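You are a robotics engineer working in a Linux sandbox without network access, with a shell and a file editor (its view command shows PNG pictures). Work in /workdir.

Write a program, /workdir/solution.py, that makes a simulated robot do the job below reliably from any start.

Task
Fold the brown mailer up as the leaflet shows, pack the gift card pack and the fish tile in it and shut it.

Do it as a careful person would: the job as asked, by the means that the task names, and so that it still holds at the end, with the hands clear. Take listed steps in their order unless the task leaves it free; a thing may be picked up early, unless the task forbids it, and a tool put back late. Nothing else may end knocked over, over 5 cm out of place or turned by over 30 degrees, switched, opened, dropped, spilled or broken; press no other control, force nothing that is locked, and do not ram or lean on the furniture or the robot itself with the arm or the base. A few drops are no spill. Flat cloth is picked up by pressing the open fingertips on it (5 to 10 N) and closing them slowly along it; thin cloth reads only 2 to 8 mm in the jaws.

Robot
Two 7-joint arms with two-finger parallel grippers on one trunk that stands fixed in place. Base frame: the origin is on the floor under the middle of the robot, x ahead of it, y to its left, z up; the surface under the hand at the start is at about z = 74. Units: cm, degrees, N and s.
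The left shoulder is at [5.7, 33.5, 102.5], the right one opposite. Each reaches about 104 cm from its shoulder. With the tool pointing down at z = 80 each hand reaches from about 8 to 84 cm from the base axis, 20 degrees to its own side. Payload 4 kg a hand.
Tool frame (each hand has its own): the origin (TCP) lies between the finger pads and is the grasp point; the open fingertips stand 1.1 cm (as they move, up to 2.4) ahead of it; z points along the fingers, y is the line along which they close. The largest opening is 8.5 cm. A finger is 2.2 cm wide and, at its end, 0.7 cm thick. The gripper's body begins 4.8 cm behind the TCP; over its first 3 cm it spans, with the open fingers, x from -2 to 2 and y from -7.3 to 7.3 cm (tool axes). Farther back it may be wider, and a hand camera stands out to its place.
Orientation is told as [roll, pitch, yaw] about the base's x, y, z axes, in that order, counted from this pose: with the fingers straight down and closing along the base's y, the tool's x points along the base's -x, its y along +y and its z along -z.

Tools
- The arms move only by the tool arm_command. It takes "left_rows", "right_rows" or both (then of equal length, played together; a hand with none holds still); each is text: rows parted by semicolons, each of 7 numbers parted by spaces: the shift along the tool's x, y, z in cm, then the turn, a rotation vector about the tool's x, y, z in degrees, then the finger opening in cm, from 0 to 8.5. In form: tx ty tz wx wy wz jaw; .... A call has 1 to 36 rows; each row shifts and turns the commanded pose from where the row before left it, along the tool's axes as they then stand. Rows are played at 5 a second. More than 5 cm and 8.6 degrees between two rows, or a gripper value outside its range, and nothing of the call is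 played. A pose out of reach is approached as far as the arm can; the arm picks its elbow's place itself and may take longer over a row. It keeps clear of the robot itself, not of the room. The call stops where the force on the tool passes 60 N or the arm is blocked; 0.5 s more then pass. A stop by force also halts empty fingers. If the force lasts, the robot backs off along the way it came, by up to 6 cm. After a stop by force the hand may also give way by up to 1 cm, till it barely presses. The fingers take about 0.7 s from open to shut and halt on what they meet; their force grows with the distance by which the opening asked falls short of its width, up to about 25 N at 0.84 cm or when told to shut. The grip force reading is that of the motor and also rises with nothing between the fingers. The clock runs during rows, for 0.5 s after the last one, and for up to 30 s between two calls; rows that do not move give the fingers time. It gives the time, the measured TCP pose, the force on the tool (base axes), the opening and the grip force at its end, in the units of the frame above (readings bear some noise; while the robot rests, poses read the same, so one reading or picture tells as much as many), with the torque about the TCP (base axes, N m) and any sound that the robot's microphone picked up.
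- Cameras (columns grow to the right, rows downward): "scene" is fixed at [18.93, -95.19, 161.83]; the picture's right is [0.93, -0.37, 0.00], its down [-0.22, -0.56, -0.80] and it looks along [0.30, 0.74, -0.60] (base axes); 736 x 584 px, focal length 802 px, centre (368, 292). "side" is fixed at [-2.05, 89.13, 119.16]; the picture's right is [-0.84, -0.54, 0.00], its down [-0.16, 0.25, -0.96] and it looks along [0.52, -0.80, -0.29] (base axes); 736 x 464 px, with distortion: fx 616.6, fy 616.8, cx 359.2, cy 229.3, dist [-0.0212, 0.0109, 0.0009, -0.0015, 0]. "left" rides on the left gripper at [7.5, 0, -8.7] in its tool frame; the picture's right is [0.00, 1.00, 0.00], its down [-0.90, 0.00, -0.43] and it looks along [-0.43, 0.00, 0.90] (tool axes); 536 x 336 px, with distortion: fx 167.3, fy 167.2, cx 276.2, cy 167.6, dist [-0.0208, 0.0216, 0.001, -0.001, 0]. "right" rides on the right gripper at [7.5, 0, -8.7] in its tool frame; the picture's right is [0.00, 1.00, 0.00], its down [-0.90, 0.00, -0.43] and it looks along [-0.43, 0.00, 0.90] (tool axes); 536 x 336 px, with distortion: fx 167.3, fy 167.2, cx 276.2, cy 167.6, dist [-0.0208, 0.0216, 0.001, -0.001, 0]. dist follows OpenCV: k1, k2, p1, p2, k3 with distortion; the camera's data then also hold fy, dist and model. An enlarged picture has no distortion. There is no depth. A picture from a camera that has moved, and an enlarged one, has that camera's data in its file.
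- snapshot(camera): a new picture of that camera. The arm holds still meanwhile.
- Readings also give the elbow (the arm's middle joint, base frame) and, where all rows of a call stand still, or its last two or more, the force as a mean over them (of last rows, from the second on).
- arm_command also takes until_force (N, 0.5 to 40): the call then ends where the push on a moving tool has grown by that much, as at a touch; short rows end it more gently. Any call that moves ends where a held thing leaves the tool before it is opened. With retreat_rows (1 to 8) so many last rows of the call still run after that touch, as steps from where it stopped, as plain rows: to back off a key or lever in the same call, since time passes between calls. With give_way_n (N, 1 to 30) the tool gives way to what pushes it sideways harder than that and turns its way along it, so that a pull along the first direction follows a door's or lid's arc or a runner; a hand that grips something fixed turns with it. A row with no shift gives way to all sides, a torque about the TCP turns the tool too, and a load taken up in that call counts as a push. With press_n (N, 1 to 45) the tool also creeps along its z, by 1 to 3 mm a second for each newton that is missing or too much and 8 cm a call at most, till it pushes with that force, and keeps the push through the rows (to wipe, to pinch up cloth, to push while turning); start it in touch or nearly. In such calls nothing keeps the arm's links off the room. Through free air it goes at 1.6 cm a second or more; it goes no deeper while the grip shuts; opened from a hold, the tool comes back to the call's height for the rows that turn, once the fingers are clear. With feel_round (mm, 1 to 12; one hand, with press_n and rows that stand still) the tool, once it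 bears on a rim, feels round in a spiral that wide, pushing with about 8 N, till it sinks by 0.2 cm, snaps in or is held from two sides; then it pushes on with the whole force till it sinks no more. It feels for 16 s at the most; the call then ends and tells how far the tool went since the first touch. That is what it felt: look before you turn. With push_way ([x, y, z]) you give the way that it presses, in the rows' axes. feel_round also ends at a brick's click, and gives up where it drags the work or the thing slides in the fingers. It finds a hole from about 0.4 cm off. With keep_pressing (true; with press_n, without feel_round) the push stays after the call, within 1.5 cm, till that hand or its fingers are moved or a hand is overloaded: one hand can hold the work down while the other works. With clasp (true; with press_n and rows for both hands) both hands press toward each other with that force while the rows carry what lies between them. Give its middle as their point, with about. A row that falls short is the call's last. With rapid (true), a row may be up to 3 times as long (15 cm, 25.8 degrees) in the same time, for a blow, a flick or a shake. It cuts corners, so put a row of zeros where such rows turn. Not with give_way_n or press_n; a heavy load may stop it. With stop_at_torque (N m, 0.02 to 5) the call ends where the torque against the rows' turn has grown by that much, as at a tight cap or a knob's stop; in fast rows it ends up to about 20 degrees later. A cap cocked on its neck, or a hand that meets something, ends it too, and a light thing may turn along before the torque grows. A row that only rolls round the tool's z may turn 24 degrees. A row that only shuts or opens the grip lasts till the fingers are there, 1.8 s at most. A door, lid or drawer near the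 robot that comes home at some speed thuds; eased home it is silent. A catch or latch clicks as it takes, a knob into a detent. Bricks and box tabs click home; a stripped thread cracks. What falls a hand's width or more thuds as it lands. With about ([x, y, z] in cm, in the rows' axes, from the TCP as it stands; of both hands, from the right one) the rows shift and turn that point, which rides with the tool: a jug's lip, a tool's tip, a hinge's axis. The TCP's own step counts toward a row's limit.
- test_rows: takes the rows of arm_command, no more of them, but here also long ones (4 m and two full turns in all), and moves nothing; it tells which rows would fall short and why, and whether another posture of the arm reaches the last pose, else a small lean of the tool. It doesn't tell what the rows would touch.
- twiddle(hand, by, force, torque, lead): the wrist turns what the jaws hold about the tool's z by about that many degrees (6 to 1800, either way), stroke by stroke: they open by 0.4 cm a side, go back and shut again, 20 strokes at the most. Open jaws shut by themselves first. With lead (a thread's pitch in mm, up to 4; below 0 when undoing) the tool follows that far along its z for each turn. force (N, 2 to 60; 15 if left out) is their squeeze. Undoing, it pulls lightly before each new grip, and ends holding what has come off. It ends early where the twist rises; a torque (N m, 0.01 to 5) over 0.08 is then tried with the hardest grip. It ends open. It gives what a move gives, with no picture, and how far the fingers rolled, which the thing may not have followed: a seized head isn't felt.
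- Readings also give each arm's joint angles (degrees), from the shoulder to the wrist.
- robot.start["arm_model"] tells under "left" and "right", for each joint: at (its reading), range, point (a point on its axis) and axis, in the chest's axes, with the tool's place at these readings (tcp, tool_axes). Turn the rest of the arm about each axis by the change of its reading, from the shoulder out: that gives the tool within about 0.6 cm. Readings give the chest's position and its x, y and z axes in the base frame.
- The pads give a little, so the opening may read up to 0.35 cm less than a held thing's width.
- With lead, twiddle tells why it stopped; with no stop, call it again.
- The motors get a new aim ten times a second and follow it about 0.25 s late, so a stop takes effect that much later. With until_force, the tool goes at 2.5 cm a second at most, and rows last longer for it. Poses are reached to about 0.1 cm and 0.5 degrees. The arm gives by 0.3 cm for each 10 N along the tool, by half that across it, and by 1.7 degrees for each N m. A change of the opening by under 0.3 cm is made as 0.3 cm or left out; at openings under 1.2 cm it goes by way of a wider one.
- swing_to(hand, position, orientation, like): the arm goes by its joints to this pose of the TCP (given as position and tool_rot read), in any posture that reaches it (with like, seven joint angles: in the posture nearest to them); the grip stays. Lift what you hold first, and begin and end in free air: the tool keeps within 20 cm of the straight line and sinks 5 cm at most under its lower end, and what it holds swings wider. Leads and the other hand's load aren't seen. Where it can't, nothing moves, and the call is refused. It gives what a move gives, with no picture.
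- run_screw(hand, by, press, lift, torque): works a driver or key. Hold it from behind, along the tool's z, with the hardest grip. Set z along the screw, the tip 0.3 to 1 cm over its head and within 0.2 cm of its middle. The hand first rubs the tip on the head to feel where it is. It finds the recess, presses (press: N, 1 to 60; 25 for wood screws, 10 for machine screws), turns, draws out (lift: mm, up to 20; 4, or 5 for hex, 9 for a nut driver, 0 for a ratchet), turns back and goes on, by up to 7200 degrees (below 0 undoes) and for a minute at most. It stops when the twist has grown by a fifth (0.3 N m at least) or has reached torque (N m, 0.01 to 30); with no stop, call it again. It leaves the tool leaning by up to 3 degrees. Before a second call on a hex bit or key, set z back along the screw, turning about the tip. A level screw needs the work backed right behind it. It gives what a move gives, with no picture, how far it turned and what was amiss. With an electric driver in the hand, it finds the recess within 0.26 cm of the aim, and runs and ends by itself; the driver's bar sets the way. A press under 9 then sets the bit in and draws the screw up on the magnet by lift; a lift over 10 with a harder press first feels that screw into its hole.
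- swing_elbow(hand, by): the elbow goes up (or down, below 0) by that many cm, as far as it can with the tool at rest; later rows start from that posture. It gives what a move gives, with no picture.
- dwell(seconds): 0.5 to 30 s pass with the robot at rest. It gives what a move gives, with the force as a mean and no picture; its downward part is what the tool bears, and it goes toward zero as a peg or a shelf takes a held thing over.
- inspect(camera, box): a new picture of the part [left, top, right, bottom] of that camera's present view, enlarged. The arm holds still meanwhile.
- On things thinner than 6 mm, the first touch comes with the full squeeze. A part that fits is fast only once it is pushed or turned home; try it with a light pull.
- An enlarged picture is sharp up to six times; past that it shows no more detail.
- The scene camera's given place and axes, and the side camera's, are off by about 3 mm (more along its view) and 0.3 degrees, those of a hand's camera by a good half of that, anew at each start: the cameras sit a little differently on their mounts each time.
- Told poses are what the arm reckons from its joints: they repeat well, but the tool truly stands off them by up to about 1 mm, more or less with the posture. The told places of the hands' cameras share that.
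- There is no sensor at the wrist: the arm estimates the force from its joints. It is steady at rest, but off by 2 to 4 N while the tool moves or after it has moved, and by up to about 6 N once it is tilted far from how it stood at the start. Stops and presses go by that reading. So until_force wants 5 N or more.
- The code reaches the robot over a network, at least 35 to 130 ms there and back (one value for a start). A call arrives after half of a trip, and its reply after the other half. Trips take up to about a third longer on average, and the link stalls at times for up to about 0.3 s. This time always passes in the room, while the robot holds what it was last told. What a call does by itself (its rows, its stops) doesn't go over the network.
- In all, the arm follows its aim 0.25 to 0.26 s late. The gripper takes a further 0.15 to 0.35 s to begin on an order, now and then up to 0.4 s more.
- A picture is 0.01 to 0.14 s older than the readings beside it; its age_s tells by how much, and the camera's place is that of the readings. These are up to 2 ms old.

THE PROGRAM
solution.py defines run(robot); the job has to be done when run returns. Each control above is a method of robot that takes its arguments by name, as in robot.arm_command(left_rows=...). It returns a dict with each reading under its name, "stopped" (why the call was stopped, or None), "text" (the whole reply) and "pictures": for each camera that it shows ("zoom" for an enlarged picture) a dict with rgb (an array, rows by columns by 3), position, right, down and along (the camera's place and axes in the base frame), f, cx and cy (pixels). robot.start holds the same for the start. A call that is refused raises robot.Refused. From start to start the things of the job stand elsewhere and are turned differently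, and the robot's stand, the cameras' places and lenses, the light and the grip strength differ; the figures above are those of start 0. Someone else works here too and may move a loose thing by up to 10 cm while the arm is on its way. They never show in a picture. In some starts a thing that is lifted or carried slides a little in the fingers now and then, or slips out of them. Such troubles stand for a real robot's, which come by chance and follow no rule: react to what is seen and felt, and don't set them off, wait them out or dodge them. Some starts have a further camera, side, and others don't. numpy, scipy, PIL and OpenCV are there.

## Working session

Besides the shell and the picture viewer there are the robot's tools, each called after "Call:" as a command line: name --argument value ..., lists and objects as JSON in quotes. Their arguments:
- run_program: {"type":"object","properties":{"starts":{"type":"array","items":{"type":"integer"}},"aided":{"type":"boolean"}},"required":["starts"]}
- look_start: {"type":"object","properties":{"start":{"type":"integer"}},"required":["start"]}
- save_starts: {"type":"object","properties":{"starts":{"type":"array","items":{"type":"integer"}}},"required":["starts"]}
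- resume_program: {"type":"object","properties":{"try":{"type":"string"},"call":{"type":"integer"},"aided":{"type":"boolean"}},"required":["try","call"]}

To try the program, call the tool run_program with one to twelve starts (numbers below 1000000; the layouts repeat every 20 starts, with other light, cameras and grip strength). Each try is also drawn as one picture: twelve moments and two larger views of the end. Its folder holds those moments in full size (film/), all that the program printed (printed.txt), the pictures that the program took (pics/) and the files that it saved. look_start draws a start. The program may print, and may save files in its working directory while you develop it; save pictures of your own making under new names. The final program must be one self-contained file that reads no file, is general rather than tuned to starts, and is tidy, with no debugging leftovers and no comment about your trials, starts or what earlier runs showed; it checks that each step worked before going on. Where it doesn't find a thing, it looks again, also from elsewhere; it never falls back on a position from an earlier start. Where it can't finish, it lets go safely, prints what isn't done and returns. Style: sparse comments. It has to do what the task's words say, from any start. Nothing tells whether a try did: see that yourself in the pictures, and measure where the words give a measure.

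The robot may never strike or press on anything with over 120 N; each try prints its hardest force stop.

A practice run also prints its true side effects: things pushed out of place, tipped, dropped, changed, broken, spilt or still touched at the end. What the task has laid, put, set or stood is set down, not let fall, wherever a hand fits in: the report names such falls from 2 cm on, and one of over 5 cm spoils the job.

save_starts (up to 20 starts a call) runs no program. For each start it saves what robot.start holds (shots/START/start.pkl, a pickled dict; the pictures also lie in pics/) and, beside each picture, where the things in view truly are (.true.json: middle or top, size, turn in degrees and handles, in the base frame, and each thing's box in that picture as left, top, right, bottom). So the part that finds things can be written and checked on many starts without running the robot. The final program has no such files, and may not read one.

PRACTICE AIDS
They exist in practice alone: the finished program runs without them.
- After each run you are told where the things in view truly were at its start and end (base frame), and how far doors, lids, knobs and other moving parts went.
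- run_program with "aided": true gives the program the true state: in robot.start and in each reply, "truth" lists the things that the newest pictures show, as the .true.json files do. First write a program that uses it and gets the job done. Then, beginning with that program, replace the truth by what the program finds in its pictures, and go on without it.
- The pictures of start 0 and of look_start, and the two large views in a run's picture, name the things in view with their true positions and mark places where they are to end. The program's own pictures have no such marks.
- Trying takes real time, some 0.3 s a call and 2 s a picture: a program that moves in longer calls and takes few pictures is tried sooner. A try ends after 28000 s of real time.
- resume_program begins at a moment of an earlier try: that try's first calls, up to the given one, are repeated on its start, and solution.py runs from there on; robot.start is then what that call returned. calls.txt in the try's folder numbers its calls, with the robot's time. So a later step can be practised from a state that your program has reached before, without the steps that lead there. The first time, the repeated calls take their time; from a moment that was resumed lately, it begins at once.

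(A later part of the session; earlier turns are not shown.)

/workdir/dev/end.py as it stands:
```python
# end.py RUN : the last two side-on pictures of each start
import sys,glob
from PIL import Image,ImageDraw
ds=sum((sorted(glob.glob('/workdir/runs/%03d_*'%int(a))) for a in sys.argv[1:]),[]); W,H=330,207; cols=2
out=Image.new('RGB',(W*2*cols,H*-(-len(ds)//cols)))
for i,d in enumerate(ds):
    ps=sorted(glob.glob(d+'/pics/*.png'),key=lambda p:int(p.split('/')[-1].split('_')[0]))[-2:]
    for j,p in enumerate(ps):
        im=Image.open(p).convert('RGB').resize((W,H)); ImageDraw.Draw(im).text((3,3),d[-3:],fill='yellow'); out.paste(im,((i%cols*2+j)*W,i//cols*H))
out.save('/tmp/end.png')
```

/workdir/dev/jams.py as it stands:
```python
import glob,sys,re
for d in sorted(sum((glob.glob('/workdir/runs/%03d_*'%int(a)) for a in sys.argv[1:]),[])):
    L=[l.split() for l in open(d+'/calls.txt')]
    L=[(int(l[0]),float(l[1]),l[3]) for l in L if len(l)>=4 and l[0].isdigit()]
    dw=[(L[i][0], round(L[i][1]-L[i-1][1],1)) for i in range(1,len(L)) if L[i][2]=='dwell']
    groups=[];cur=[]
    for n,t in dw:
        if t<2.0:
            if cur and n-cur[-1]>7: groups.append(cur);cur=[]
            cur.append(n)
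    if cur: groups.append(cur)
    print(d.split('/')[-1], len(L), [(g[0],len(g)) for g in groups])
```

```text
truly, at the end (base frame, cm): brown mailer middle [40.2, -0.1, 74.1], turned -94.0 degrees; gift card pack middle [40.2, -3.9, 75.1], turned -94.0 degrees; brown mailer inside top [40.6, -0.1, 74.3], turned -94.0 degrees; fish tile middle [40.7, 3.9, 75.1], turned 85.0 degrees; brown mailer left wall top middle [41.0, 9.4, 80.2], turned to 91.8 degrees (shut 90.0, open 0.0); brown mailer right wall top middle [39.5, -9.6, 80.2], turned to 92.1 degrees (shut 90.0, open 0.0); brown mailer right back ear middle [42.8, -9.8, 77.0], turned to 89.6 degrees (shut 90.0, open 0.0); brown mailer left lid wing middle [40.9, 8.4, 77.8], turned to 93.6 degrees (shut 90.0, open 0.0); brown mailer left outer wall middle [41.0, 9.7, 77.2], turned to 89.6 degrees (shut 90.0, open 0.0); brown mailer right lid wing middle [39.6, -8.6, 77.8], turned to 95.2 degrees (shut 90.0, open 0.0); brown mailer right outer wall middle [39.5, -9.9, 77.2], turned to 89.6 degrees (shut 90.0, open 0.0); brown mailer left back ear middle [44.3, 9.1, 77.0], turned to 89.6 degrees (shut 90.0, open 0.0); brown mailer left inner wall middle [40.9, 9.0, 77.2], turned to 87.5 degrees (shut 90.0, open 0.0); brown mailer right inner wall middle [39.5, -9.2, 77.2], turned to 87.2 degrees (shut 90.0, open 0.0); brown mailer left front ear middle [37.5, 9.6, 77.1], turned to 89.5 degrees (shut 90.0, open 0.0); brown mailer right front ear middle [36.1, -9.3, 77.1], turned to 89.5 degrees (shut 90.0, open 0.0)
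truly, parts that move: brown mailer right back ear turns from 90 (shut) to 0 (open) degrees: 0 at the start, -45.5 to 145.2 on the way, 89.6 at the end; brown mailer left back ear turns from 90 (shut) to 0 (open) degrees: 0 at the start, -45.5 to 142 on the way, 89.6 at the end; brown mailer right wall top turns from 90 (shut) to 0 (open) degrees: 0 at the start, -3.2 to 93.8 on the way, 92.1 at the end; brown mailer right outer wall turns from 90 (shut) to 0 (open) degrees: 0 at the start, -0.1 to 91.1 on the way, 89.6 at the end; brown mailer right inner wall turns from 90 (shut) to 0 (open) degrees: 0 at the start, 0 to 127.6 on the way, 87.2 at the end; brown mailer right lid wing turns from 90 (shut) to 0 (open) degrees: 0 at the start, 0 to 163.1 on the way, 95.2 at the end; brown mailer left inner wall turns from 90 (shut) to 0 (open) degrees: 0 at the start, 0 to 133 on the way, 87.5 at the end; brown mailer left wall top turns from 90 (shut) to 0 (open) degrees: 0 at the start, -3.3 to 93.5 on the way, 91.8 at the end
The mailer is folded, packed and shut.

start 406: the program ran to its end; ended at 762 s after 386 calls; force stops 0; side effects: none; picture: runs/096_start406/film.png
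truly, at the start (base frame, cm): brown mailer middle [40.7, 1.7, 74.1], turned -104.0 degrees; gift card pack middle [60.1, -26.6, 74.8], turned -113.0 degrees; brown mailer inside top [41.1, 1.6, 74.3], turned -104.0 degrees; fish tile middle [55.5, 25.0, 74.8], turned 28.0 degrees; brown mailer right lid wing middle [55.9, -13.4, 74.1], turned to 0.0 degrees (shut 90.0, open 0.0); brown mailer right back ear middle [46.6, -12.3, 74.1], turned to 0.0 degrees (shut 90.0, open 0.0); brown mailer left outer wall middle [43.9, 14.2, 74.1], turned to 0.0 degrees (shut 90.0, open 0.0); brown mailer right inner wall middle [36.0, -17.3, 74.1], turned to 0.0 degrees (shut 90.0, open 0.0); brown mailer left wall top middle [44.7, 17.5, 74.1], turned to 0.0 degrees (shut 90.0, open 0.0); brown mailer left inner wall middle [45.5, 20.8, 74.1], turned to 0.0 degrees (shut 90.0, open 0.0); brown mailer right wall top middle [36.8, -14.1, 74.1], turned to 0.0 degrees (shut 90.0, open 0.0); brown mailer left front ear middle [34.9, 15.8, 74.1], turned to -0.0 degrees (shut 90.0, open 0.0); brown mailer left back ear middle [52.5, 11.4, 74.1], turned to 0.0 degrees (shut 90.0, open 0.0); brown mailer right outer wall middle [37.6, -10.8, 74.1], turned to 0.0 degrees (shut 90.0, open 0.0); brown mailer lid middle [58.4, -2.7, 74.1], turned to -0.0 degrees (shut 90.0, open 0.0); brown mailer tuck flap middle [66.8, -4.8, 74.1], turned to -0.0 degrees (shut 90.0, open 0.0)
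truly, at the end (base frame, cm): brown mailer middle [39.8, -0.4, 74.1], turned -92.0 degrees; gift card pack middle [39.8, -4.2, 75.1], turned -92.0 degrees; brown mailer inside top [40.2, -0.4, 74.3], turned -92.0 degrees; fish tile middle [39.8, 3.9, 75.1], turned -93.0 degrees; brown mailer right wall top middle [39.5, -9.9, 80.3], turned to 88.9 degrees (shut 90.0, open 0.0); brown mailer left wall top middle [40.1, 9.1, 80.2], turned to 92.0 degrees (shut 90.0, open 0.0); brown mailer right back ear middle [42.9, -10.0, 77.0], turned to 89.6 degrees (shut 90.0, open 0.0); brown mailer right outer wall middle [39.5, -10.2, 77.2], turned to 89.5 degrees (shut 90.0, open 0.0); brown mailer right lid wing middle [39.6, -8.8, 77.8], turned to 96.0 degrees (shut 90.0, open 0.0); brown mailer left outer wall middle [40.1, 9.5, 77.2], turned to 89.6 degrees (shut 90.0, open 0.0); brown mailer left lid wing middle [40.1, 8.2, 77.8], turned to 94.2 degrees (shut 90.0, open 0.0); brown mailer right inner wall middle [39.6, -9.5, 77.3], turned to 90.4 degrees (shut 90.0, open 0.0); brown mailer left back ear middle [43.4, 9.0, 77.0], turned to 89.6 degrees (shut 90.0, open 0.0); brown mailer left inner wall middle [40.1, 8.8, 77.2], turned to 87.3 degrees (shut 90.0, open 0.0); brown mailer right front ear middle [36.1, -9.8, 77.1], turned to 89.5 degrees (shut 90.0, open 0.0); brown mailer left front ear middle [36.6, 9.2, 77.1], turned to 89.5 degrees (shut 90.0, open 0.0)
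truly, parts that move: brown mailer right lid wing turns from 90 (shut) to 0 (open) degrees: 0 at the start, 0 to 164.5 on the way, 96 at the end; brown mailer right back ear turns from 90 (shut) to 0 (open) degrees: 0 at the start, -28.1 to 146.3 on the way, 89.6 at the end; brown mailer left outer wall turns from 90 (shut) to 0 (open) degrees: 0 at the start, -0.1 to 90.5 on the way, 89.6 at the end; brown mailer right inner wall turns from 90 (shut) to 0 (open) degrees: 0 at the start, 0 to 128.8 on the way, 90.4 at the end; brown mailer left wall top turns from 90 (shut) to 0 (open) degrees: 0 at the start, -3.2 to 93.7 on the way, 92 at the end; brown mailer left inner wall turns from 90 (shut) to 0 (open) degrees: 0 at the start, 0 to 132.1 on the way, 87.3 at the end; brown mailer right wall top turns from 90 (shut) to 0 (open) degrees: 0 at the start, -3.1 to 90.3 on the way, 88.9 at the end; brown mailer left front ear turns from 90 (shut) to 0 (open) degrees: -0 at the start, -14.4 to 149.4 on the way, 89.5 at the end
The mailer is folded, packed and shut.

start 407: the program ran to its end; ended at 797 s after 391 calls; force stops 0; side effects: none; picture: runs/096_start407/film.png
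truly, at the start (base frame, cm): brown mailer middle [52.4, -10.1, 74.1], turned 101.0 degrees; gift card pack middle [40.8, -36.0, 74.8], turned 124.0 degrees; brown mailer inside top [52.0, -10.1, 74.3], turned 101.0 degrees; fish tile middle [54.2, 22.6, 74.8], turned -63.0 degrees; brown mailer right wall top middle [49.3, 5.9, 74.1], turned to 0.0 degrees (shut 90.0, open 0.0); brown mailer right inner wall middle [48.7, 9.2, 74.1], turned to 0.0 degrees (shut 90.0, open 0.0); brown mailer right outer wall middle [50.0, 2.6, 74.1], turned to 0.0 degrees (shut 90.0, open 0.0); brown mailer right front ear middle [59.0, 3.7, 74.1], turned to -0.0 degrees (shut 90.0, open 0.0); brown mailer left back ear middle [45.8, -23.8, 74.1], turned to 0.0 degrees (shut 90.0, open 0.0); brown mailer left wall top middle [55.5, -26.1, 74.1], turned to 0.0 degrees (shut 90.0, open 0.0); brown mailer left outer wall middle [54.8, -22.7, 74.1], turned to 0.0 degrees (shut 90.0, open 0.0); brown mailer right back ear middle [41.2, 0.3, 74.1], turned to 0.0 degrees (shut 90.0, open 0.0); brown mailer left inner wall middle [56.1, -29.3, 74.1], turned to 0.0 degrees (shut 90.0, open 0.0); brown mailer left lid wing middle [36.4, -24.3, 74.1], turned to 0.0 degrees (shut 90.0, open 0.0); brown mailer front wall middle [61.4, -8.3, 74.1], turned to 0.0 degrees (shut 90.0, open 0.0); mailer leaflet middle [80.8, -1.4, 87.3], turned -86.0 degrees
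truly, at the end (base frame, cm): brown mailer middle [40.3, 0.6, 74.1], turned -93.0 degrees; gift card pack middle [39.8, -2.9, 75.1], turned -92.0 degrees; brown mailer inside top [40.7, 0.6, 74.3], turned -93.0 degrees; fish tile middle [40.3, 4.8, 75.1], turned -94.0 degrees; brown mailer right wall top middle [39.8, -8.9, 80.2], turned to 92.1 degrees (shut 90.0, open 0.0); brown mailer left wall top middle [40.8, 10.1, 80.2], turned to 91.9 degrees (shut 90.0, open 0.0); brown mailer right back ear middle [43.2, -9.1, 77.0], turned to 89.6 degrees (shut 90.0, open 0.0); brown mailer right lid wing middle [39.9, -7.9, 77.8], turned to 94.7 degrees (shut 90.0, open 0.0); brown mailer right outer wall middle [39.8, -9.2, 77.2], turned to 89.6 degrees (shut 90.0, open 0.0); brown mailer right inner wall middle [39.9, -8.5, 77.2], turned to 87.2 degrees (shut 90.0, open 0.0); brown mailer left lid wing middle [40.7, 9.2, 77.8], turned to 93.2 degrees (shut 90.0, open 0.0); brown mailer left outer wall middle [40.8, 10.5, 77.2], turned to 89.6 degrees (shut 90.0, open 0.0); brown mailer left back ear middle [44.1, 9.9, 77.0], turned to 89.6 degrees (shut 90.0, open 0.0); brown mailer left inner wall middle [40.8, 9.7, 77.2], turned to 87.5 degrees (shut 90.0, open 0.0); brown mailer right front ear middle [36.4, -8.7, 77.1], turned to 89.5 degrees (shut 90.0, open 0.0); brown mailer left front ear middle [37.3, 10.3, 77.1], turned to 89.5 degrees (shut 90.0, open 0.0)
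truly, parts that move: brown mailer right wall top turns from 90 (shut) to 0 (open) degrees: 0 at the start, -2 to 93.7 on the way, 92.1 at the end; brown mailer right inner wall turns from 90 (shut) to 0 (open) degrees: 0 at the start, 0 to 125.8 on the way, 87.2 at the end; brown mailer right outer wall turns from 90 (shut) to 0 (open) degrees: 0 at the start, -0.1 to 91.7 on the way, 89.6 at the end; brown mailer right front ear turns from 90 (shut) to 0 (open) degrees: -0 at the start, -19.5 to 151.1 on the way, 89.5 at the end; brown mailer left back ear turns from 90 (shut) to 0 (open) degrees: 0 at the start, -31.6 to 142.9 on the way, 89.6 at the end; brown mailer left wall top turns from 90 (shut) to 0 (open) degrees: 0 at the start, -3.2 to 93.5 on the way, 91.9 at the end; brown mailer left outer wall turns from 90 (shut) to 0 (open) degrees: 0 at the start, -0.1 to 90.5 on the way, 89.6 at the end; brown mailer right back ear turns from 90 (shut) to 0 (open) degrees: 0 at the start, -31.6 to 147.9 on the way, 89.6 at the end
The mailer is folded, packed and shut.

start 408: the program ran to its end; ended at 742 s after 377 calls; force stops 0; side effects: none; picture: runs/096_start408/film.png
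truly, at the start (base frame, cm): brown mailer middle [40.6, 5.9, 74.1], turned 155.0 degrees; gift card pack middle [49.1, -32.9, 74.8], turned 156.0 degrees; brown mailer inside top [40.5, 5.5, 74.3], turned 155.0 degrees; fish tile middle [60.3, 27.8, 74.8], turned -49.0 degrees; brown mailer front wall middle [44.5, 14.2, 74.1], turned to 0.0 degrees (shut 90.0, open 0.0); brown mailer left lid wing middle [42.9, -15.4, 74.1], turned to 0.0 degrees (shut 90.0, open 0.0); brown mailer left front ear middle [55.5, 9.0, 74.1], turned to -0.0 degrees (shut 90.0, open 0.0); brown mailer lid middle [33.0, -10.7, 74.1], turned to -0.0 degrees (shut 90.0, open 0.0); brown mailer tuck flap middle [29.3, -18.6, 74.1], turned to -0.0 degrees (shut 90.0, open 0.0); brown mailer right front ear middle [33.3, 19.2, 74.1], turned to -0.0 degrees (shut 90.0, open 0.0); brown mailer left back ear middle [47.9, -7.5, 74.1], turned to 0.0 degrees (shut 90.0, open 0.0); brown mailer back wall middle [36.8, -2.5, 74.1], turned to -0.0 degrees (shut 90.0, open 0.0); brown mailer left outer wall middle [52.3, 0.5, 74.1], turned to 0.0 degrees (shut 90.0, open 0.0); brown mailer left wall top middle [55.4, -1.0, 74.1], turned to 0.0 degrees (shut 90.0, open 0.0); brown mailer right outer wall middle [28.9, 11.3, 74.1], turned to 0.0 degrees (shut 90.0, open 0.0); brown mailer right lid wing middle [23.0, -6.2, 74.1], turned to 0.0 degrees (shut 90.0, open 0.0)
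truly, at the end (base frame, cm): brown mailer middle [39.9, 0.3, 74.1], turned -92.0 degrees; gift card pack middle [39.4, -3.2, 75.1], turned -92.0 degrees; brown mailer inside top [40.3, 0.3, 74.3], turned -92.0 degrees; fish tile middle [40.0, 4.2, 75.1], turned -93.0 degrees; brown mailer right wall top middle [39.5, -9.2, 80.2], turned to 93.1 degrees (shut 90.0, open 0.0); brown mailer left wall top middle [40.2, 9.8, 80.2], turned to 92.0 degrees (shut 90.0, open 0.0); brown mailer right back ear middle [42.9, -9.3, 77.0], turned to 89.6 degrees (shut 90.0, open 0.0); brown mailer right lid wing middle [39.6, -8.2, 77.8], turned to 95.3 degrees (shut 90.0, open 0.0); brown mailer right outer wall middle [39.5, -9.5, 77.2], turned to 89.6 degrees (shut 90.0, open 0.0); brown mailer left lid wing middle [40.2, 8.9, 77.8], turned to 92.9 degrees (shut 90.0, open 0.0); brown mailer left outer wall middle [40.2, 10.2, 77.2], turned to 89.6 degrees (shut 90.0, open 0.0); brown mailer right inner wall middle [39.6, -8.8, 77.2], turned to 86.3 degrees (shut 90.0, open 0.0); brown mailer left back ear middle [43.6, 9.7, 77.0], turned to 89.6 degrees (shut 90.0, open 0.0); brown mailer left inner wall middle [40.2, 9.4, 77.2], turned to 87.3 degrees (shut 90.0, open 0.0); brown mailer right front ear middle [36.1, -9.1, 77.1], turned to 89.5 degrees (shut 90.0, open 0.0); brown mailer left front ear middle [36.8, 9.9, 77.1], turned to 89.5 degrees (shut 90.0, open 0.0)
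truly, parts that move: brown mailer front wall turns from 90 (shut) to 0 (open) degrees: 0 at the start, 0 to 144.8 on the way, 89.1 at the end; brown mailer left lid wing turns from 90 (shut) to 0 (open) degrees: 0 at the start, 0 to 158.9 on the way, 92.9 at the end; brown mailer left front ear turns from 90 (shut) to 0 (open) degrees: -0 at the start, -19.2 to 150.1 on the way, 89.5 at the end; brown mailer lid turns from 90 (shut) to 0 (open) degrees: -0 at the start, -50.9 to 91 on the way, 91 at the end; brown mailer tuck flap turns from 90 (shut) to 0 (open) degrees: -0 at the start, -0 to 118.4 on the way, 88.6 at the end; brown mailer right front ear turns from 90 (shut) to 0 (open) degrees: -0 at the start, -19.2 to 147.7 on the way, 89.5 at the end; brown mailer left back ear turns from 90 (shut) to 0 (open) degrees: 0 at the start, -39.2 to 142.5 on the way, 89.6 at the end; brown mailer back wall turns from 90 (shut) to 0 (open) degrees: -0 at the start, -0.1 to 149.7 on the way, 91.2 at the end
The mailer is folded, packed and shut.

start 409: the program ran to its end; ended at 753 s after 391 calls; force stops 0; side effects: none; picture: runs/096_start409/film.png
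truly, at the start (base frame, cm): brown mailer middle [42.8, 16.9, 74.1], turned -94.0 degrees; gift card pack middle [66.1, -18.3, 74.8], turned 42.0 degrees; brown mailer inside top [43.2, 16.9, 74.3], turned -94.0 degrees; fish tile middle [57.7, 33.7, 74.8], turned -36.0 degrees; brown mailer right inner wall middle [41.4, -2.6, 74.1], turned to 0.0 degrees (shut 90.0, open 0.0); brown mailer right wall top middle [41.7, 0.7, 74.1], turned to 0.0 degrees (shut 90.0, open 0.0); brown mailer right outer wall middle [41.9, 4.1, 74.1], turned to 0.0 degrees (shut 90.0, open 0.0); brown mailer right back ear middle [51.0, 4.1, 74.1], turned to 0.0 degrees (shut 90.0, open 0.0); brown mailer right front ear middle [32.9, 5.4, 74.1], turned to -0.0 degrees (shut 90.0, open 0.0); brown mailer right lid wing middle [60.4, 4.7, 74.1], turned to 0.0 degrees (shut 90.0, open 0.0); brown mailer back wall middle [52.0, 16.3, 74.1], turned to -0.0 degrees (shut 90.0, open 0.0); brown mailer left wall top middle [44.0, 33.2, 74.1], turned to 0.0 degrees (shut 90.0, open 0.0); brown mailer left outer wall middle [43.7, 29.8, 74.1], turned to 0.0 degrees (shut 90.0, open 0.0); brown mailer left inner wall middle [44.2, 36.5, 74.1], turned to 0.0 degrees (shut 90.0, open 0.0); brown mailer front wall middle [33.7, 17.6, 74.1], turned to 0.0 degrees (shut 90.0, open 0.0); brown mailer lid middle [61.0, 15.6, 74.1], turned to -0.0 degrees (shut 90.0, open 0.0)
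truly, at the end (base frame, cm): brown mailer middle [39.4, -0.3, 74.1], turned -94.0 degrees; gift card pack middle [39.0, -4.0, 75.1], turned 87.0 degrees; brown mailer inside top [39.8, -0.3, 74.3], turned -94.0 degrees; fish tile middle [39.5, 3.6, 75.1], turned -95.0 degrees; brown mailer left wall top middle [40.1, 9.2, 80.2], turned to 92.2 degrees (shut 90.0, open 0.0); brown mailer right wall top middle [38.7, -9.8, 80.2], turned to 91.7 degrees (shut 90.0, open 0.0); brown mailer right back ear middle [42.1, -10.0, 77.0], turned to 89.6 degrees (shut 90.0, open 0.0); brown mailer right lid wing middle [38.8, -8.7, 77.8], turned to 95.0 degrees (shut 90.0, open 0.0); brown mailer left lid wing middle [40.0, 8.2, 77.8], turned to 94.5 degrees (shut 90.0, open 0.0); brown mailer left outer wall middle [40.1, 9.6, 77.2], turned to 89.6 degrees (shut 90.0, open 0.0); brown mailer right outer wall middle [38.7, -10.1, 77.2], turned to 89.6 degrees (shut 90.0, open 0.0); brown mailer left back ear middle [43.4, 9.0, 77.0], turned to 89.6 degrees (shut 90.0, open 0.0); brown mailer right inner wall middle [38.8, -9.4, 77.2], turned to 87.7 degrees (shut 90.0, open 0.0); brown mailer left inner wall middle [40.0, 8.9, 77.2], turned to 87.1 degrees (shut 90.0, open 0.0); brown mailer left front ear middle [36.6, 9.5, 77.1], turned to 89.5 degrees (shut 90.0, open 0.0); brown mailer right front ear middle [35.3, -9.5, 77.1], turned to 89.5 degrees (shut 90.0, open 0.0)
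truly, parts that move: brown mailer right inner wall turns from 90 (shut) to 0 (open) degrees: 0 at the start, 0 to 130.9 on the way, 87.7 at the end; brown mailer right wall top turns from 90 (shut) to 0 (open) degrees: 0 at the start, -3.1 to 92.2 on the way, 91.7 at the end; brown mailer right outer wall turns from 90 (shut) to 0 (open) degrees: 0 at the start, -0.1 to 90.6 on the way, 89.6 at the end; brown mailer right back ear turns from 90 (shut) to 0 (open) degrees: 0 at the start, -27.9 to 144.6 on the way, 89.6 at the end; brown mailer right front ear turns from 90 (shut) to 0 (open) degrees: -0 at the start, -19.3 to 146.6 on the way, 89.5 at the end; brown mailer right lid wing turns from 90 (shut) to 0 (open) degrees: 0 at the start, 0 to 162.4 on the way, 95 at the end; brown mailer back wall turns from 90 (shut) to 0 (open) degrees: -0 at the start, -0.1 to 147 on the way, 91.2 at the end; brown mailer left wall top turns from 90 (shut) to 0 (open) degrees: 0 at the start, -3.3 to 93.8 on the way, 92.2 at the end
The mailer is folded, packed and shut.
```

```bash
cd /workdir; python3 dev/end.py 96; python3 dev/jams.py 96
```

```text
096_start400 394 [(163, 3), (222, 1)]
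096_start401 377 [(193, 1), (243, 1)]
096_start402 387 [(180, 6), (245, 2)]
096_start403 444 [(192, 3), (244, 1), (253, 1)]
096_start404 375 [(177, 3), (233, 2)]
096_start405 388 [(177, 3), (234, 1), (244, 1)]
096_start406 386 [(198, 2), (251, 2)]
096_start407 391 [(201, 3), (256, 2)]
096_start408 377 [(178, 3), (236, 3)]
096_start409 391 [(193, 5), (252, 2)]
```

View /tmp/end.png

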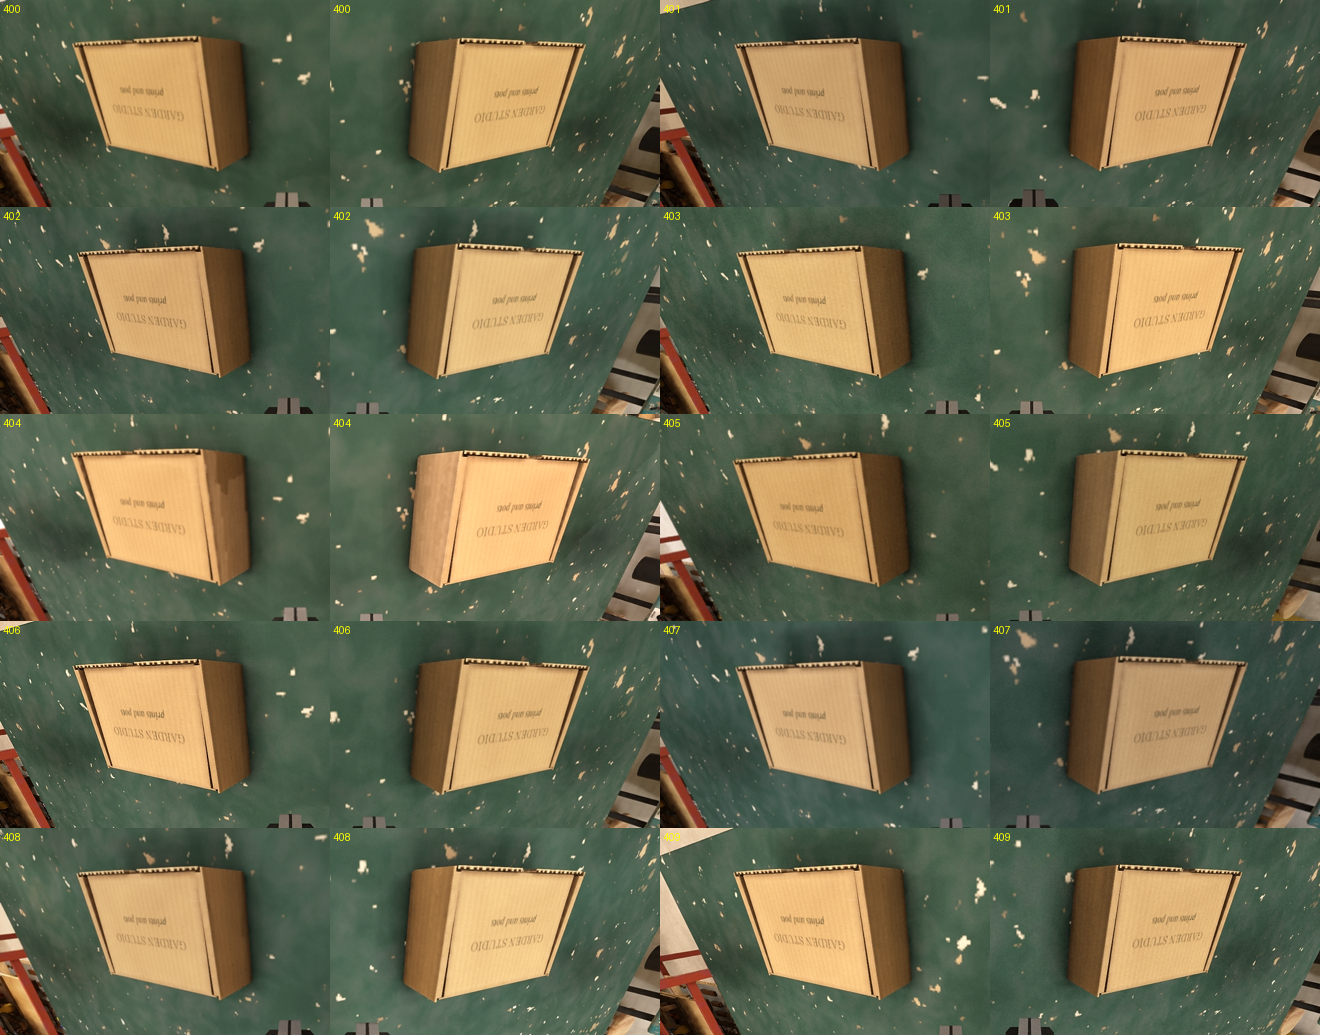

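Call:
run_program --starts '[410,411,412,413,414,415,416,417,418,419]'

```text
start 410: the program ran to its end; ended at 761 s after 400 calls; force stops 0; side effects: none; picture: runs/097_start410/film.png
truly, at the start (base frame, cm): brown mailer middle [39.4, 12.2, 74.1], turned -115.0 degrees; gift card pack middle [56.5, -20.9, 74.8], turned -65.0 degrees; brown mailer inside top [39.8, 12.0, 74.3], turned -115.0 degrees; fish tile middle [54.5, 42.7, 74.8], turned 126.0 degrees; brown mailer right wall top middle [32.6, -2.6, 74.1], turned to 0.0 degrees (shut 90.0, open 0.0); brown mailer right back ear middle [42.5, -2.7, 74.1], turned to 0.0 degrees (shut 90.0, open 0.0); brown mailer right outer wall middle [34.0, 0.5, 74.1], turned to 0.0 degrees (shut 90.0, open 0.0); brown mailer right inner wall middle [31.2, -5.6, 74.1], turned to 0.0 degrees (shut 90.0, open 0.0); brown mailer right lid wing middle [51.5, -5.5, 74.1], turned to 0.0 degrees (shut 90.0, open 0.0); brown mailer right front ear middle [26.1, 4.9, 74.1], turned to -0.0 degrees (shut 90.0, open 0.0); brown mailer left inner wall middle [47.7, 30.0, 74.1], turned to 0.0 degrees (shut 90.0, open 0.0); brown mailer back wall middle [47.8, 8.3, 74.1], turned to -0.0 degrees (shut 90.0, open 0.0); brown mailer left wall top middle [46.3, 27.0, 74.1], turned to 0.0 degrees (shut 90.0, open 0.0); brown mailer lid middle [56.0, 4.5, 74.1], turned to -0.0 degrees (shut 90.0, open 0.0); brown mailer front wall middle [31.1, 16.0, 74.1], turned to 0.0 degrees (shut 90.0, open 0.0); brown mailer left outer wall middle [44.9, 23.9, 74.1], turned to 0.0 degrees (shut 90.0, open 0.0)
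truly, at the end (base frame, cm): brown mailer middle [40.1, 0.3, 74.1], turned -93.0 degrees; gift card pack middle [39.8, -3.6, 75.1], turned -94.0 degrees; brown mailer inside top [40.5, 0.2, 74.3], turned -93.0 degrees; fish tile middle [40.0, 4.3, 75.1], turned 86.0 degrees; brown mailer right wall top middle [39.5, -9.2, 80.2], turned to 94.3 degrees (shut 90.0, open 0.0); brown mailer left wall top middle [40.6, 9.8, 80.2], turned to 91.1 degrees (shut 90.0, open 0.0); brown mailer right back ear middle [42.9, -9.4, 77.0], turned to 89.6 degrees (shut 90.0, open 0.0); brown mailer right lid wing middle [39.6, -8.3, 77.8], turned to 94.4 degrees (shut 90.0, open 0.0); brown mailer right outer wall middle [39.5, -9.6, 77.2], turned to 89.6 degrees (shut 90.0, open 0.0); brown mailer left outer wall middle [40.6, 10.1, 77.2], turned to 89.6 degrees (shut 90.0, open 0.0); brown mailer left lid wing middle [40.6, 8.7, 77.8], turned to 95.0 degrees (shut 90.0, open 0.0); brown mailer right inner wall middle [39.6, -8.9, 77.2], turned to 85.0 degrees (shut 90.0, open 0.0); brown mailer left back ear middle [44.0, 9.6, 77.0], turned to 89.6 degrees (shut 90.0, open 0.0); brown mailer left inner wall middle [40.6, 9.4, 77.2], turned to 88.2 degrees (shut 90.0, open 0.0); brown mailer left front ear middle [37.2, 10.0, 77.1], turned to 89.5 degrees (shut 90.0, open 0.0); brown mailer right front ear middle [36.1, -9.0, 77.1], turned to 89.5 degrees (shut 90.0, open 0.0)
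truly, parts that move: brown mailer right wall top turns from 90 (shut) to 0 (open) degrees: 0 at the start, -3.1 to 94.9 on the way, 94.3 at the end; brown mailer right back ear turns from 90 (shut) to 0 (open) degrees: 0 at the start, -31.3 to 140.8 on the way, 89.6 at the end; brown mailer right outer wall turns from 90 (shut) to 0 (open) degrees: 0 at the start, -0.1 to 90.5 on the way, 89.6 at the end; brown mailer right inner wall turns from 90 (shut) to 0 (open) degrees: 0 at the start, 0 to 123.7 on the way, 85 at the end; brown mailer right lid wing turns from 90 (shut) to 0 (open) degrees: 0 at the start, 0 to 161.8 on the way, 94.4 at the end; brown mailer right front ear turns from 90 (shut) to 0 (open) degrees: -0 at the start, -18.7 to 149.4 on the way, 89.5 at the end; brown mailer left inner wall turns from 90 (shut) to 0 (open) degrees: 0 at the start, 0 to 133.9 on the way, 88.2 at the end; brown mailer back wall turns from 90 (shut) to 0 (open) degrees: -0 at the start, -0.1 to 147.8 on the way, 91.2 at the end
The mailer is folded, packed and shut.

start 411: the program ran to its end; ended at 762 s after 369 calls; force stops 0; side effects: none; picture: runs/097_start411/film.png
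truly, at the start (base frame, cm): brown mailer middle [36.0, -2.2, 74.1], turned -109.0 degrees; gift card pack middle [44.1, -30.3, 74.8], turned 77.0 degrees; brown mailer inside top [36.3, -2.3, 74.3], turned -109.0 degrees; fish tile middle [65.8, 26.0, 74.8], turned -112.0 degrees; brown mailer right lid wing middle [49.8, -18.5, 74.1], turned to 0.0 degrees (shut 90.0, open 0.0); brown mailer right back ear middle [40.6, -16.7, 74.1], turned to 0.0 degrees (shut 90.0, open 0.0); brown mailer left inner wall middle [42.3, 16.4, 74.1], turned to 0.0 degrees (shut 90.0, open 0.0); brown mailer tuck flap middle [61.4, -10.9, 74.1], turned to -0.0 degrees (shut 90.0, open 0.0); brown mailer left wall top middle [41.3, 13.2, 74.1], turned to 0.0 degrees (shut 90.0, open 0.0); brown mailer lid middle [53.2, -8.1, 74.1], turned to -0.0 degrees (shut 90.0, open 0.0); brown mailer left back ear middle [48.5, 6.5, 74.1], turned to 0.0 degrees (shut 90.0, open 0.0); brown mailer left outer wall middle [40.2, 10.0, 74.1], turned to 0.0 degrees (shut 90.0, open 0.0); brown mailer left lid wing middle [56.9, 2.2, 74.1], turned to 0.0 degrees (shut 90.0, open 0.0); brown mailer right inner wall middle [29.6, -20.7, 74.1], turned to 0.0 degrees (shut 90.0, open 0.0); brown mailer back wall middle [44.7, -5.2, 74.1], turned to -0.0 degrees (shut 90.0, open 0.0); brown mailer left front ear middle [31.4, 12.4, 74.1], turned to -0.0 degrees (shut 90.0, open 0.0)
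truly, at the end (base frame, cm): brown mailer middle [39.6, -0.3, 74.1], turned -92.0 degrees; gift card pack middle [39.6, -4.0, 75.1], turned 88.0 degrees; brown mailer inside top [40.0, -0.3, 74.3], turned -92.0 degrees; fish tile middle [39.9, 3.5, 75.1], turned -94.0 degrees; brown mailer left wall top middle [40.0, 9.2, 80.2], turned to 92.1 degrees (shut 90.0, open 0.0); brown mailer right wall top middle [39.2, -9.8, 80.2], turned to 90.6 degrees (shut 90.0, open 0.0); brown mailer left lid wing middle [39.9, 8.3, 77.8], turned to 92.8 degrees (shut 90.0, open 0.0); brown mailer left outer wall middle [40.0, 9.6, 77.2], turned to 89.6 degrees (shut 90.0, open 0.0); brown mailer right back ear middle [42.5, -9.9, 77.0], turned to 89.6 degrees (shut 90.0, open 0.0); brown mailer right outer wall middle [39.2, -10.1, 77.2], turned to 89.6 degrees (shut 90.0, open 0.0); brown mailer right lid wing middle [39.2, -8.7, 77.8], turned to 95.6 degrees (shut 90.0, open 0.0); brown mailer left back ear middle [43.3, 9.1, 77.0], turned to 89.6 degrees (shut 90.0, open 0.0); brown mailer left inner wall middle [39.9, 8.9, 77.2], turned to 87.2 degrees (shut 90.0, open 0.0); brown mailer right inner wall middle [39.2, -9.4, 77.2], turned to 88.7 degrees (shut 90.0, open 0.0); brown mailer left front ear middle [36.5, 9.4, 77.1], turned to 89.5 degrees (shut 90.0, open 0.0); brown mailer right front ear middle [35.7, -9.6, 77.1], turned to 89.5 degrees (shut 90.0, open 0.0)
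truly, parts that move: brown mailer right lid wing turns from 90 (shut) to 0 (open) degrees: 0 at the start, 0 to 163.4 on the way, 95.6 at the end; brown mailer right back ear turns from 90 (shut) to 0 (open) degrees: 0 at the start, -27.9 to 143.5 on the way, 89.6 at the end; brown mailer left inner wall turns from 90 (shut) to 0 (open) degrees: 0 at the start, 0 to 131.1 on the way, 87.2 at the end; brown mailer tuck flap turns from 90 (shut) to 0 (open) degrees: -0 at the start, -0 to 117.4 on the way, 88.6 at the end; brown mailer left wall top turns from 90 (shut) to 0 (open) degrees: 0 at the start, -3.2 to 93.7 on the way, 92.1 at the end; brown mailer lid turns from 90 (shut) to 0 (open) degrees: -0 at the start, -48.3 to 91 on the way, 91 at the end; brown mailer left back ear turns from 90 (shut) to 0 (open) degrees: 0 at the start, -27.9 to 144.5 on the way, 89.6 at the end; brown mailer left outer wall turns from 90 (shut) to 0 (open) degrees: 0 at the start, -0.1 to 90.5 on the way, 89.6 at the end
The mailer is folded, packed and shut.

start 412: the program ran to its end; ended at 765 s after 374 calls; force stops 0; side effects: none; picture: runs/097_start412/film.png
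truly, at the start (base frame, cm): brown mailer middle [44.9, -4.3, 74.1], turned -74.0 degrees; gift card pack middle [63.5, -24.2, 74.8], turned -36.0 degrees; brown mailer inside top [45.3, -4.2, 74.3], turned -74.0 degrees; fish tile middle [56.2, 34.3, 74.8], turned -133.0 degrees; brown mailer right inner wall middle [50.3, -23.2, 74.1], turned to 0.0 degrees (shut 90.0, open 0.0); brown mailer right wall top middle [49.4, -20.0, 74.1], turned to 0.0 degrees (shut 90.0, open 0.0); brown mailer right outer wall middle [48.5, -16.7, 74.1], turned to 0.0 degrees (shut 90.0, open 0.0); brown mailer right back ear middle [57.0, -13.6, 74.1], turned to 0.0 degrees (shut 90.0, open 0.0); brown mailer left lid wing middle [59.5, 11.3, 74.1], turned to 0.0 degrees (shut 90.0, open 0.0); brown mailer right front ear middle [39.6, -18.6, 74.1], turned to -0.0 degrees (shut 90.0, open 0.0); brown mailer left back ear middle [50.2, 10.0, 74.1], turned to 0.0 degrees (shut 90.0, open 0.0); brown mailer left inner wall middle [39.5, 14.5, 74.1], turned to 0.0 degrees (shut 90.0, open 0.0); brown mailer right lid wing middle [65.6, -9.8, 74.1], turned to 0.0 degrees (shut 90.0, open 0.0); brown mailer left wall top middle [40.4, 11.3, 74.1], turned to 0.0 degrees (shut 90.0, open 0.0); brown mailer left outer wall middle [41.3, 8.1, 74.1], turned to 0.0 degrees (shut 90.0, open 0.0); brown mailer back wall middle [53.8, -1.8, 74.1], turned to -0.0 degrees (shut 90.0, open 0.0)
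truly, at the end (base frame, cm): brown mailer middle [40.8, -0.4, 74.1], turned -91.0 degrees; gift card pack middle [41.0, -4.3, 75.1], turned 90.0 degrees; brown mailer inside top [41.2, -0.4, 74.3], turned -91.0 degrees; fish tile middle [40.5, 3.3, 75.1], turned 90.0 degrees; brown mailer left wall top middle [40.9, 9.1, 80.2], turned to 91.9 degrees (shut 90.0, open 0.0); brown mailer right wall top middle [40.7, -9.9, 80.2], turned to 92.0 degrees (shut 90.0, open 0.0); brown mailer left lid wing middle [40.9, 8.2, 77.8], turned to 92.8 degrees (shut 90.0, open 0.0); brown mailer left outer wall middle [40.9, 9.5, 77.2], turned to 89.6 degrees (shut 90.0, open 0.0); brown mailer right lid wing middle [40.6, -8.9, 77.8], turned to 95.1 degrees (shut 90.0, open 0.0); brown mailer right outer wall middle [40.7, -10.2, 77.2], turned to 89.6 degrees (shut 90.0, open 0.0); brown mailer right back ear middle [44.0, -9.9, 77.0], turned to 89.6 degrees (shut 90.0, open 0.0); brown mailer left back ear middle [44.2, 9.1, 77.0], turned to 89.6 degrees (shut 90.0, open 0.0); brown mailer left inner wall middle [40.9, 8.7, 77.2], turned to 87.4 degrees (shut 90.0, open 0.0); brown mailer right inner wall middle [40.7, -9.5, 77.2], turned to 87.3 degrees (shut 90.0, open 0.0); brown mailer left front ear middle [37.5, 9.2, 77.1], turned to 89.5 degrees (shut 90.0, open 0.0); brown mailer right front ear middle [37.2, -9.9, 77.1], turned to 89.5 degrees (shut 90.0, open 0.0)
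truly, parts that move: brown mailer right inner wall turns from 90 (shut) to 0 (open) degrees: 0 at the start, 0 to 127.5 on the way, 87.3 at the end; brown mailer right wall top turns from 90 (shut) to 0 (open) degrees: 0 at the start, -3.1 to 93.8 on the way, 92 at the end; brown mailer right outer wall turns from 90 (shut) to 0 (open) degrees: 0 at the start, -0.1 to 90.5 on the way, 89.6 at the end; brown mailer right back ear turns from 90 (shut) to 0 (open) degrees: 0 at the start, -31.3 to 145.7 on the way, 89.6 at the end; brown mailer left lid wing turns from 90 (shut) to 0 (open) degrees: 0 at the start, 0 to 158.7 on the way, 92.8 at the end; brown mailer right front ear turns from 90 (shut) to 0 (open) degrees: -0 at the start, -18.7 to 145.5 on the way, 89.5 at the end; brown mailer left back ear turns from 90 (shut) to 0 (open) degrees: 0 at the start, -31.3 to 144 on the way, 89.6 at the end; brown mailer left inner wall turns from 90 (shut) to 0 (open) degrees: 0 at the start, 0 to 139.8 on the way, 87.4 at the end
The mailer is folded, packed and shut.

start 413: the program ran to its end; ended at 793 s after 391 calls; force stops 0; side effects: none; picture: runs/097_start413/film.png
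truly, at the start (base frame, cm): brown mailer middle [40.0, 10.9, 74.1], turned -76.0 degrees; gift card pack middle [63.9, -4.4, 74.8], turned 128.0 degrees; brown mailer inside top [40.4, 11.0, 74.3], turned -76.0 degrees; fish tile middle [49.1, 33.0, 74.8], turned -159.0 degrees; brown mailer left lid wing middle [55.2, 26.0, 74.1], turned to 0.0 degrees (shut 90.0, open 0.0); brown mailer left back ear middle [45.8, 25.0, 74.1], turned to 0.0 degrees (shut 90.0, open 0.0); brown mailer left inner wall middle [35.2, 29.9, 74.1], turned to 0.0 degrees (shut 90.0, open 0.0); brown mailer left wall top middle [36.1, 26.7, 74.1], turned to 0.0 degrees (shut 90.0, open 0.0); brown mailer lid middle [57.7, 15.3, 74.1], turned to -0.0 degrees (shut 90.0, open 0.0); brown mailer left outer wall middle [36.9, 23.4, 74.1], turned to 0.0 degrees (shut 90.0, open 0.0); brown mailer tuck flap middle [66.1, 17.5, 74.1], turned to -0.0 degrees (shut 90.0, open 0.0); brown mailer back wall middle [49.0, 13.1, 74.1], turned to -0.0 degrees (shut 90.0, open 0.0); brown mailer right front ear middle [34.2, -3.2, 74.1], turned to -0.0 degrees (shut 90.0, open 0.0); brown mailer right outer wall middle [43.2, -1.6, 74.1], turned to 0.0 degrees (shut 90.0, open 0.0); brown mailer right wall top middle [44.0, -4.9, 74.1], turned to 0.0 degrees (shut 90.0, open 0.0); brown mailer right inner wall middle [44.8, -8.1, 74.1], turned to 0.0 degrees (shut 90.0, open 0.0)
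truly, at the end (base frame, cm): brown mailer middle [39.4, 0.1, 74.1], turned -93.0 degrees; gift card pack middle [39.2, -3.2, 75.1], turned 86.0 degrees; brown mailer inside top [39.8, 0.1, 74.3], turned -93.0 degrees; fish tile middle [40.2, 4.5, 75.1], turned 86.0 degrees; brown mailer right wall top middle [38.8, -9.4, 80.2], turned to 92.2 degrees (shut 90.0, open 0.0); brown mailer left wall top middle [39.9, 9.6, 80.2], turned to 91.9 degrees (shut 90.0, open 0.0); brown mailer right back ear middle [42.1, -9.6, 77.0], turned to 89.6 degrees (shut 90.0, open 0.0); brown mailer right lid wing middle [38.8, -8.4, 77.8], turned to 94.2 degrees (shut 90.0, open 0.0); brown mailer right outer wall middle [38.8, -9.7, 77.2], turned to 89.6 degrees (shut 90.0, open 0.0); brown mailer right inner wall middle [38.8, -9.0, 77.2], turned to 87.1 degrees (shut 90.0, open 0.0); brown mailer left outer wall middle [40.0, 10.0, 77.2], turned to 89.6 degrees (shut 90.0, open 0.0); brown mailer left lid wing middle [39.9, 8.7, 77.8], turned to 92.9 degrees (shut 90.0, open 0.0); brown mailer left back ear middle [43.3, 9.4, 77.0], turned to 89.6 degrees (shut 90.0, open 0.0); brown mailer left inner wall middle [39.9, 9.2, 77.2], turned to 87.4 degrees (shut 90.0, open 0.0); brown mailer right front ear middle [35.3, -9.2, 77.1], turned to 89.5 degrees (shut 90.0, open 0.0); brown mailer left front ear middle [36.5, 9.8, 77.1], turned to 89.5 degrees (shut 90.0, open 0.0)
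truly, parts that move: brown mailer left lid wing turns from 90 (shut) to 0 (open) degrees: 0 at the start, 0 to 159.2 on the way, 92.9 at the end; brown mailer left back ear turns from 90 (shut) to 0 (open) degrees: 0 at the start, -27.9 to 144.1 on the way, 89.6 at the end; brown mailer left inner wall turns from 90 (shut) to 0 (open) degrees: 0 at the start, -0.1 to 131.8 on the way, 87.4 at the end; brown mailer left wall top turns from 90 (shut) to 0 (open) degrees: 0 at the start, -3.1 to 93.5 on the way, 91.9 at the end; brown mailer lid turns from 90 (shut) to 0 (open) degrees: -0 at the start, -49.3 to 91 on the way, 91 at the end; brown mailer left outer wall turns from 90 (shut) to 0 (open) degrees: 0 at the start, -0.1 to 90.5 on the way, 89.6 at the end; brown mailer tuck flap turns from 90 (shut) to 0 (open) degrees: -0 at the start, -0 to 123 on the way, 88.6 at the end; brown mailer back wall turns from 90 (shut) to 0 (open) degrees: -0 at the start, -0.1 to 147 on the way, 91.2 at the end
The mailer is folded, packed and shut.

start 414: the program ran to its end; ended at 828 s after 394 calls; force stops 0; side effects: none; picture: runs/097_start414/film.png
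truly, at the start (base frame, cm): brown mailer middle [46.7, 20.1, 74.1], turned -123.0 degrees; gift card pack middle [62.3, -13.2, 74.8], turned 169.0 degrees; brown mailer inside top [47.0, 19.8, 74.3], turned -123.0 degrees; fish tile middle [56.5, 46.3, 74.8], turned 113.0 degrees; brown mailer left front ear middle [45.9, 35.3, 74.1], turned to -0.0 degrees (shut 90.0, open 0.0); brown mailer left inner wall middle [57.5, 36.4, 74.1], turned to 0.0 degrees (shut 90.0, open 0.0); brown mailer left wall top middle [55.7, 33.6, 74.1], turned to 0.0 degrees (shut 90.0, open 0.0); brown mailer left outer wall middle [53.8, 30.8, 74.1], turned to 0.0 degrees (shut 90.0, open 0.0); brown mailer front wall middle [39.1, 25.1, 74.1], turned to 0.0 degrees (shut 90.0, open 0.0); brown mailer left back ear middle [61.0, 25.3, 74.1], turned to 0.0 degrees (shut 90.0, open 0.0)
truly, at the end (base frame, cm): brown mailer middle [39.9, -0.4, 74.1], turned -93.0 degrees; gift card pack middle [39.6, -3.9, 75.1], turned -92.0 degrees; brown mailer inside top [40.3, -0.4, 74.3], turned -93.0 degrees; fish tile middle [40.2, 3.7, 75.1], turned 86.0 degrees; brown mailer right wall top middle [39.3, -9.9, 80.2], turned to 92.2 degrees (shut 90.0, open 0.0); brown mailer left wall top middle [40.4, 9.1, 80.2], turned to 92.0 degrees (shut 90.0, open 0.0); brown mailer right back ear middle [42.6, -10.1, 77.0], turned to 89.6 degrees (shut 90.0, open 0.0); brown mailer right lid wing middle [39.4, -8.8, 77.8], turned to 95.7 degrees (shut 90.0, open 0.0); brown mailer right outer wall middle [39.3, -10.2, 77.2], turned to 89.6 degrees (shut 90.0, open 0.0); brown mailer left lid wing middle [40.4, 8.2, 77.8], turned to 92.3 degrees (shut 90.0, open 0.0); brown mailer left outer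 wall middle [40.5, 9.5, 77.2], turned to 89.6 degrees (shut 90.0, open 0.0); brown mailer left back ear middle [43.8, 8.9, 77.0], turned to 89.6 degrees (shut 90.0, open 0.0); brown mailer right inner wall middle [39.3, -9.5, 77.2], turned to 87.1 degrees (shut 90.0, open 0.0); brown mailer left inner wall middle [40.4, 8.8, 77.2], turned to 87.4 degrees (shut 90.0, open 0.0); brown mailer left front ear middle [37.0, 9.3, 77.1], turned to 89.5 degrees (shut 90.0, open 0.0); brown mailer right front ear middle [35.9, -9.7, 77.1], turned to 89.5 degrees (shut 90.0, open 0.0)
truly, parts that move: brown mailer left front ear turns from 90 (shut) to 0 (open) degrees: -0 at the start, -19.2 to 151.1 on the way, 89.5 at the end; brown mailer left inner wall turns from 90 (shut) to 0 (open) degrees: 0 at the start, 0 to 132.1 on the way, 87.4 at the end; brown mailer left wall top turns from 90 (shut) to 0 (open) degrees: 0 at the start, -3.2 to 93.5 on the way, 92 at the end; brown mailer left outer wall turns from 90 (shut) to 0 (open) degrees: 0 at the start, -0.1 to 90.5 on the way, 89.6 at the end; brown mailer front wall turns from 90 (shut) to 0 (open) degrees: 0 at the start, 0 to 144.8 on the way, 89.2 at the end; brown mailer left back ear turns from 90 (shut) to 0 (open) degrees: 0 at the start, -33.7 to 141.4 on the way, 89.6 at the end; brown mailer right front ear turns from 90 (shut) to 0 (open) degrees: -0 at the start, -19.2 to 146.5 on the way, 89.5 at the end; brown mailer right outer wall turns from 90 (shut) to 0 (open) degrees: 0 at the start, -0.1 to 91.1 on the way, 89.6 at the end
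The mailer is folded, packed and shut.

start 415: the program ran to its end; ended at 775 s after 391 calls; force stops 0; side effects: none; picture: runs/097_start415/film.png
truly, at the start (base frame, cm): brown mailer middle [32.7, 4.7, 74.1], turned -118.0 degrees; gift card pack middle [61.1, -25.3, 74.8], turned -162.0 degrees; brown mailer inside top [33.1, 4.5, 74.3], turned -118.0 degrees; fish tile middle [53.5, 29.4, 74.8], turned -87.0 degrees; brown mailer right lid wing middle [43.8, -13.6, 74.1], turned to 0.0 degrees (shut 90.0, open 0.0); brown mailer left inner wall middle [42.0, 22.0, 74.1], turned to 0.0 degrees (shut 90.0, open 0.0); brown mailer left wall top middle [40.4, 19.1, 74.1], turned to 0.0 degrees (shut 90.0, open 0.0); brown mailer left back ear middle [46.5, 11.2, 74.1], turned to 0.0 degrees (shut 90.0, open 0.0); brown mailer left outer wall middle [38.8, 16.1, 74.1], turned to 0.0 degrees (shut 90.0, open 0.0); brown mailer tuck flap middle [56.5, -8.0, 74.1], turned to -0.0 degrees (shut 90.0, open 0.0); brown mailer right back ear middle [35.0, -10.4, 74.1], turned to 0.0 degrees (shut 90.0, open 0.0); brown mailer left lid wing middle [54.1, 5.7, 74.1], turned to 0.0 degrees (shut 90.0, open 0.0); brown mailer left front ear middle [30.5, 19.8, 74.1], turned to -0.0 degrees (shut 90.0, open 0.0); brown mailer lid middle [48.8, -3.9, 74.1], turned to -0.0 degrees (shut 90.0, open 0.0); brown mailer back wall middle [40.9, 0.4, 74.1], turned to -0.0 degrees (shut 90.0, open 0.0); brown mailer right inner wall middle [23.5, -12.6, 74.1], turned to 0.0 degrees (shut 90.0, open 0.0)
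truly, at the end (base frame, cm): brown mailer middle [41.0, 0.2, 74.1], turned -92.0 degrees; gift card pack middle [40.9, -3.2, 75.1], turned -92.0 degrees; brown mailer inside top [41.4, 0.2, 74.3], turned -92.0 degrees; fish tile middle [41.2, 4.4, 75.1], turned -93.0 degrees; brown mailer right wall top middle [40.6, -9.3, 80.2], turned to 91.9 degrees (shut 90.0, open 0.0); brown mailer left wall top middle [41.4, 9.7, 80.2], turned to 92.0 degrees (shut 90.0, open 0.0); brown mailer right back ear middle [44.0, -9.4, 77.0], turned to 89.6 degrees (shut 90.0, open 0.0); brown mailer right outer wall middle [40.6, -9.7, 77.2], turned to 89.6 degrees (shut 90.0, open 0.0); brown mailer right lid wing middle [40.7, -8.2, 77.8], turned to 97.2 degrees (shut 90.0, open 0.0); brown mailer right inner wall middle [40.6, -8.9, 77.2], turned to 87.5 degrees (shut 90.0, open 0.0); brown mailer left lid wing middle [41.3, 8.8, 77.8], turned to 92.7 degrees (shut 90.0, open 0.0); brown mailer left outer wall middle [41.4, 10.0, 77.2], turned to 89.6 degrees (shut 90.0, open 0.0); brown mailer left back ear middle [44.7, 9.6, 77.0], turned to 89.6 degrees (shut 90.0, open 0.0); brown mailer left inner wall middle [41.3, 9.3, 77.2], turned to 87.4 degrees (shut 90.0, open 0.0); brown mailer right front ear middle [37.2, -9.2, 77.1], turned to 89.5 degrees (shut 90.0, open 0.0); brown mailer left front ear middle [37.9, 9.8, 77.1], turned to 89.5 degrees (shut 90.0, open 0.0)
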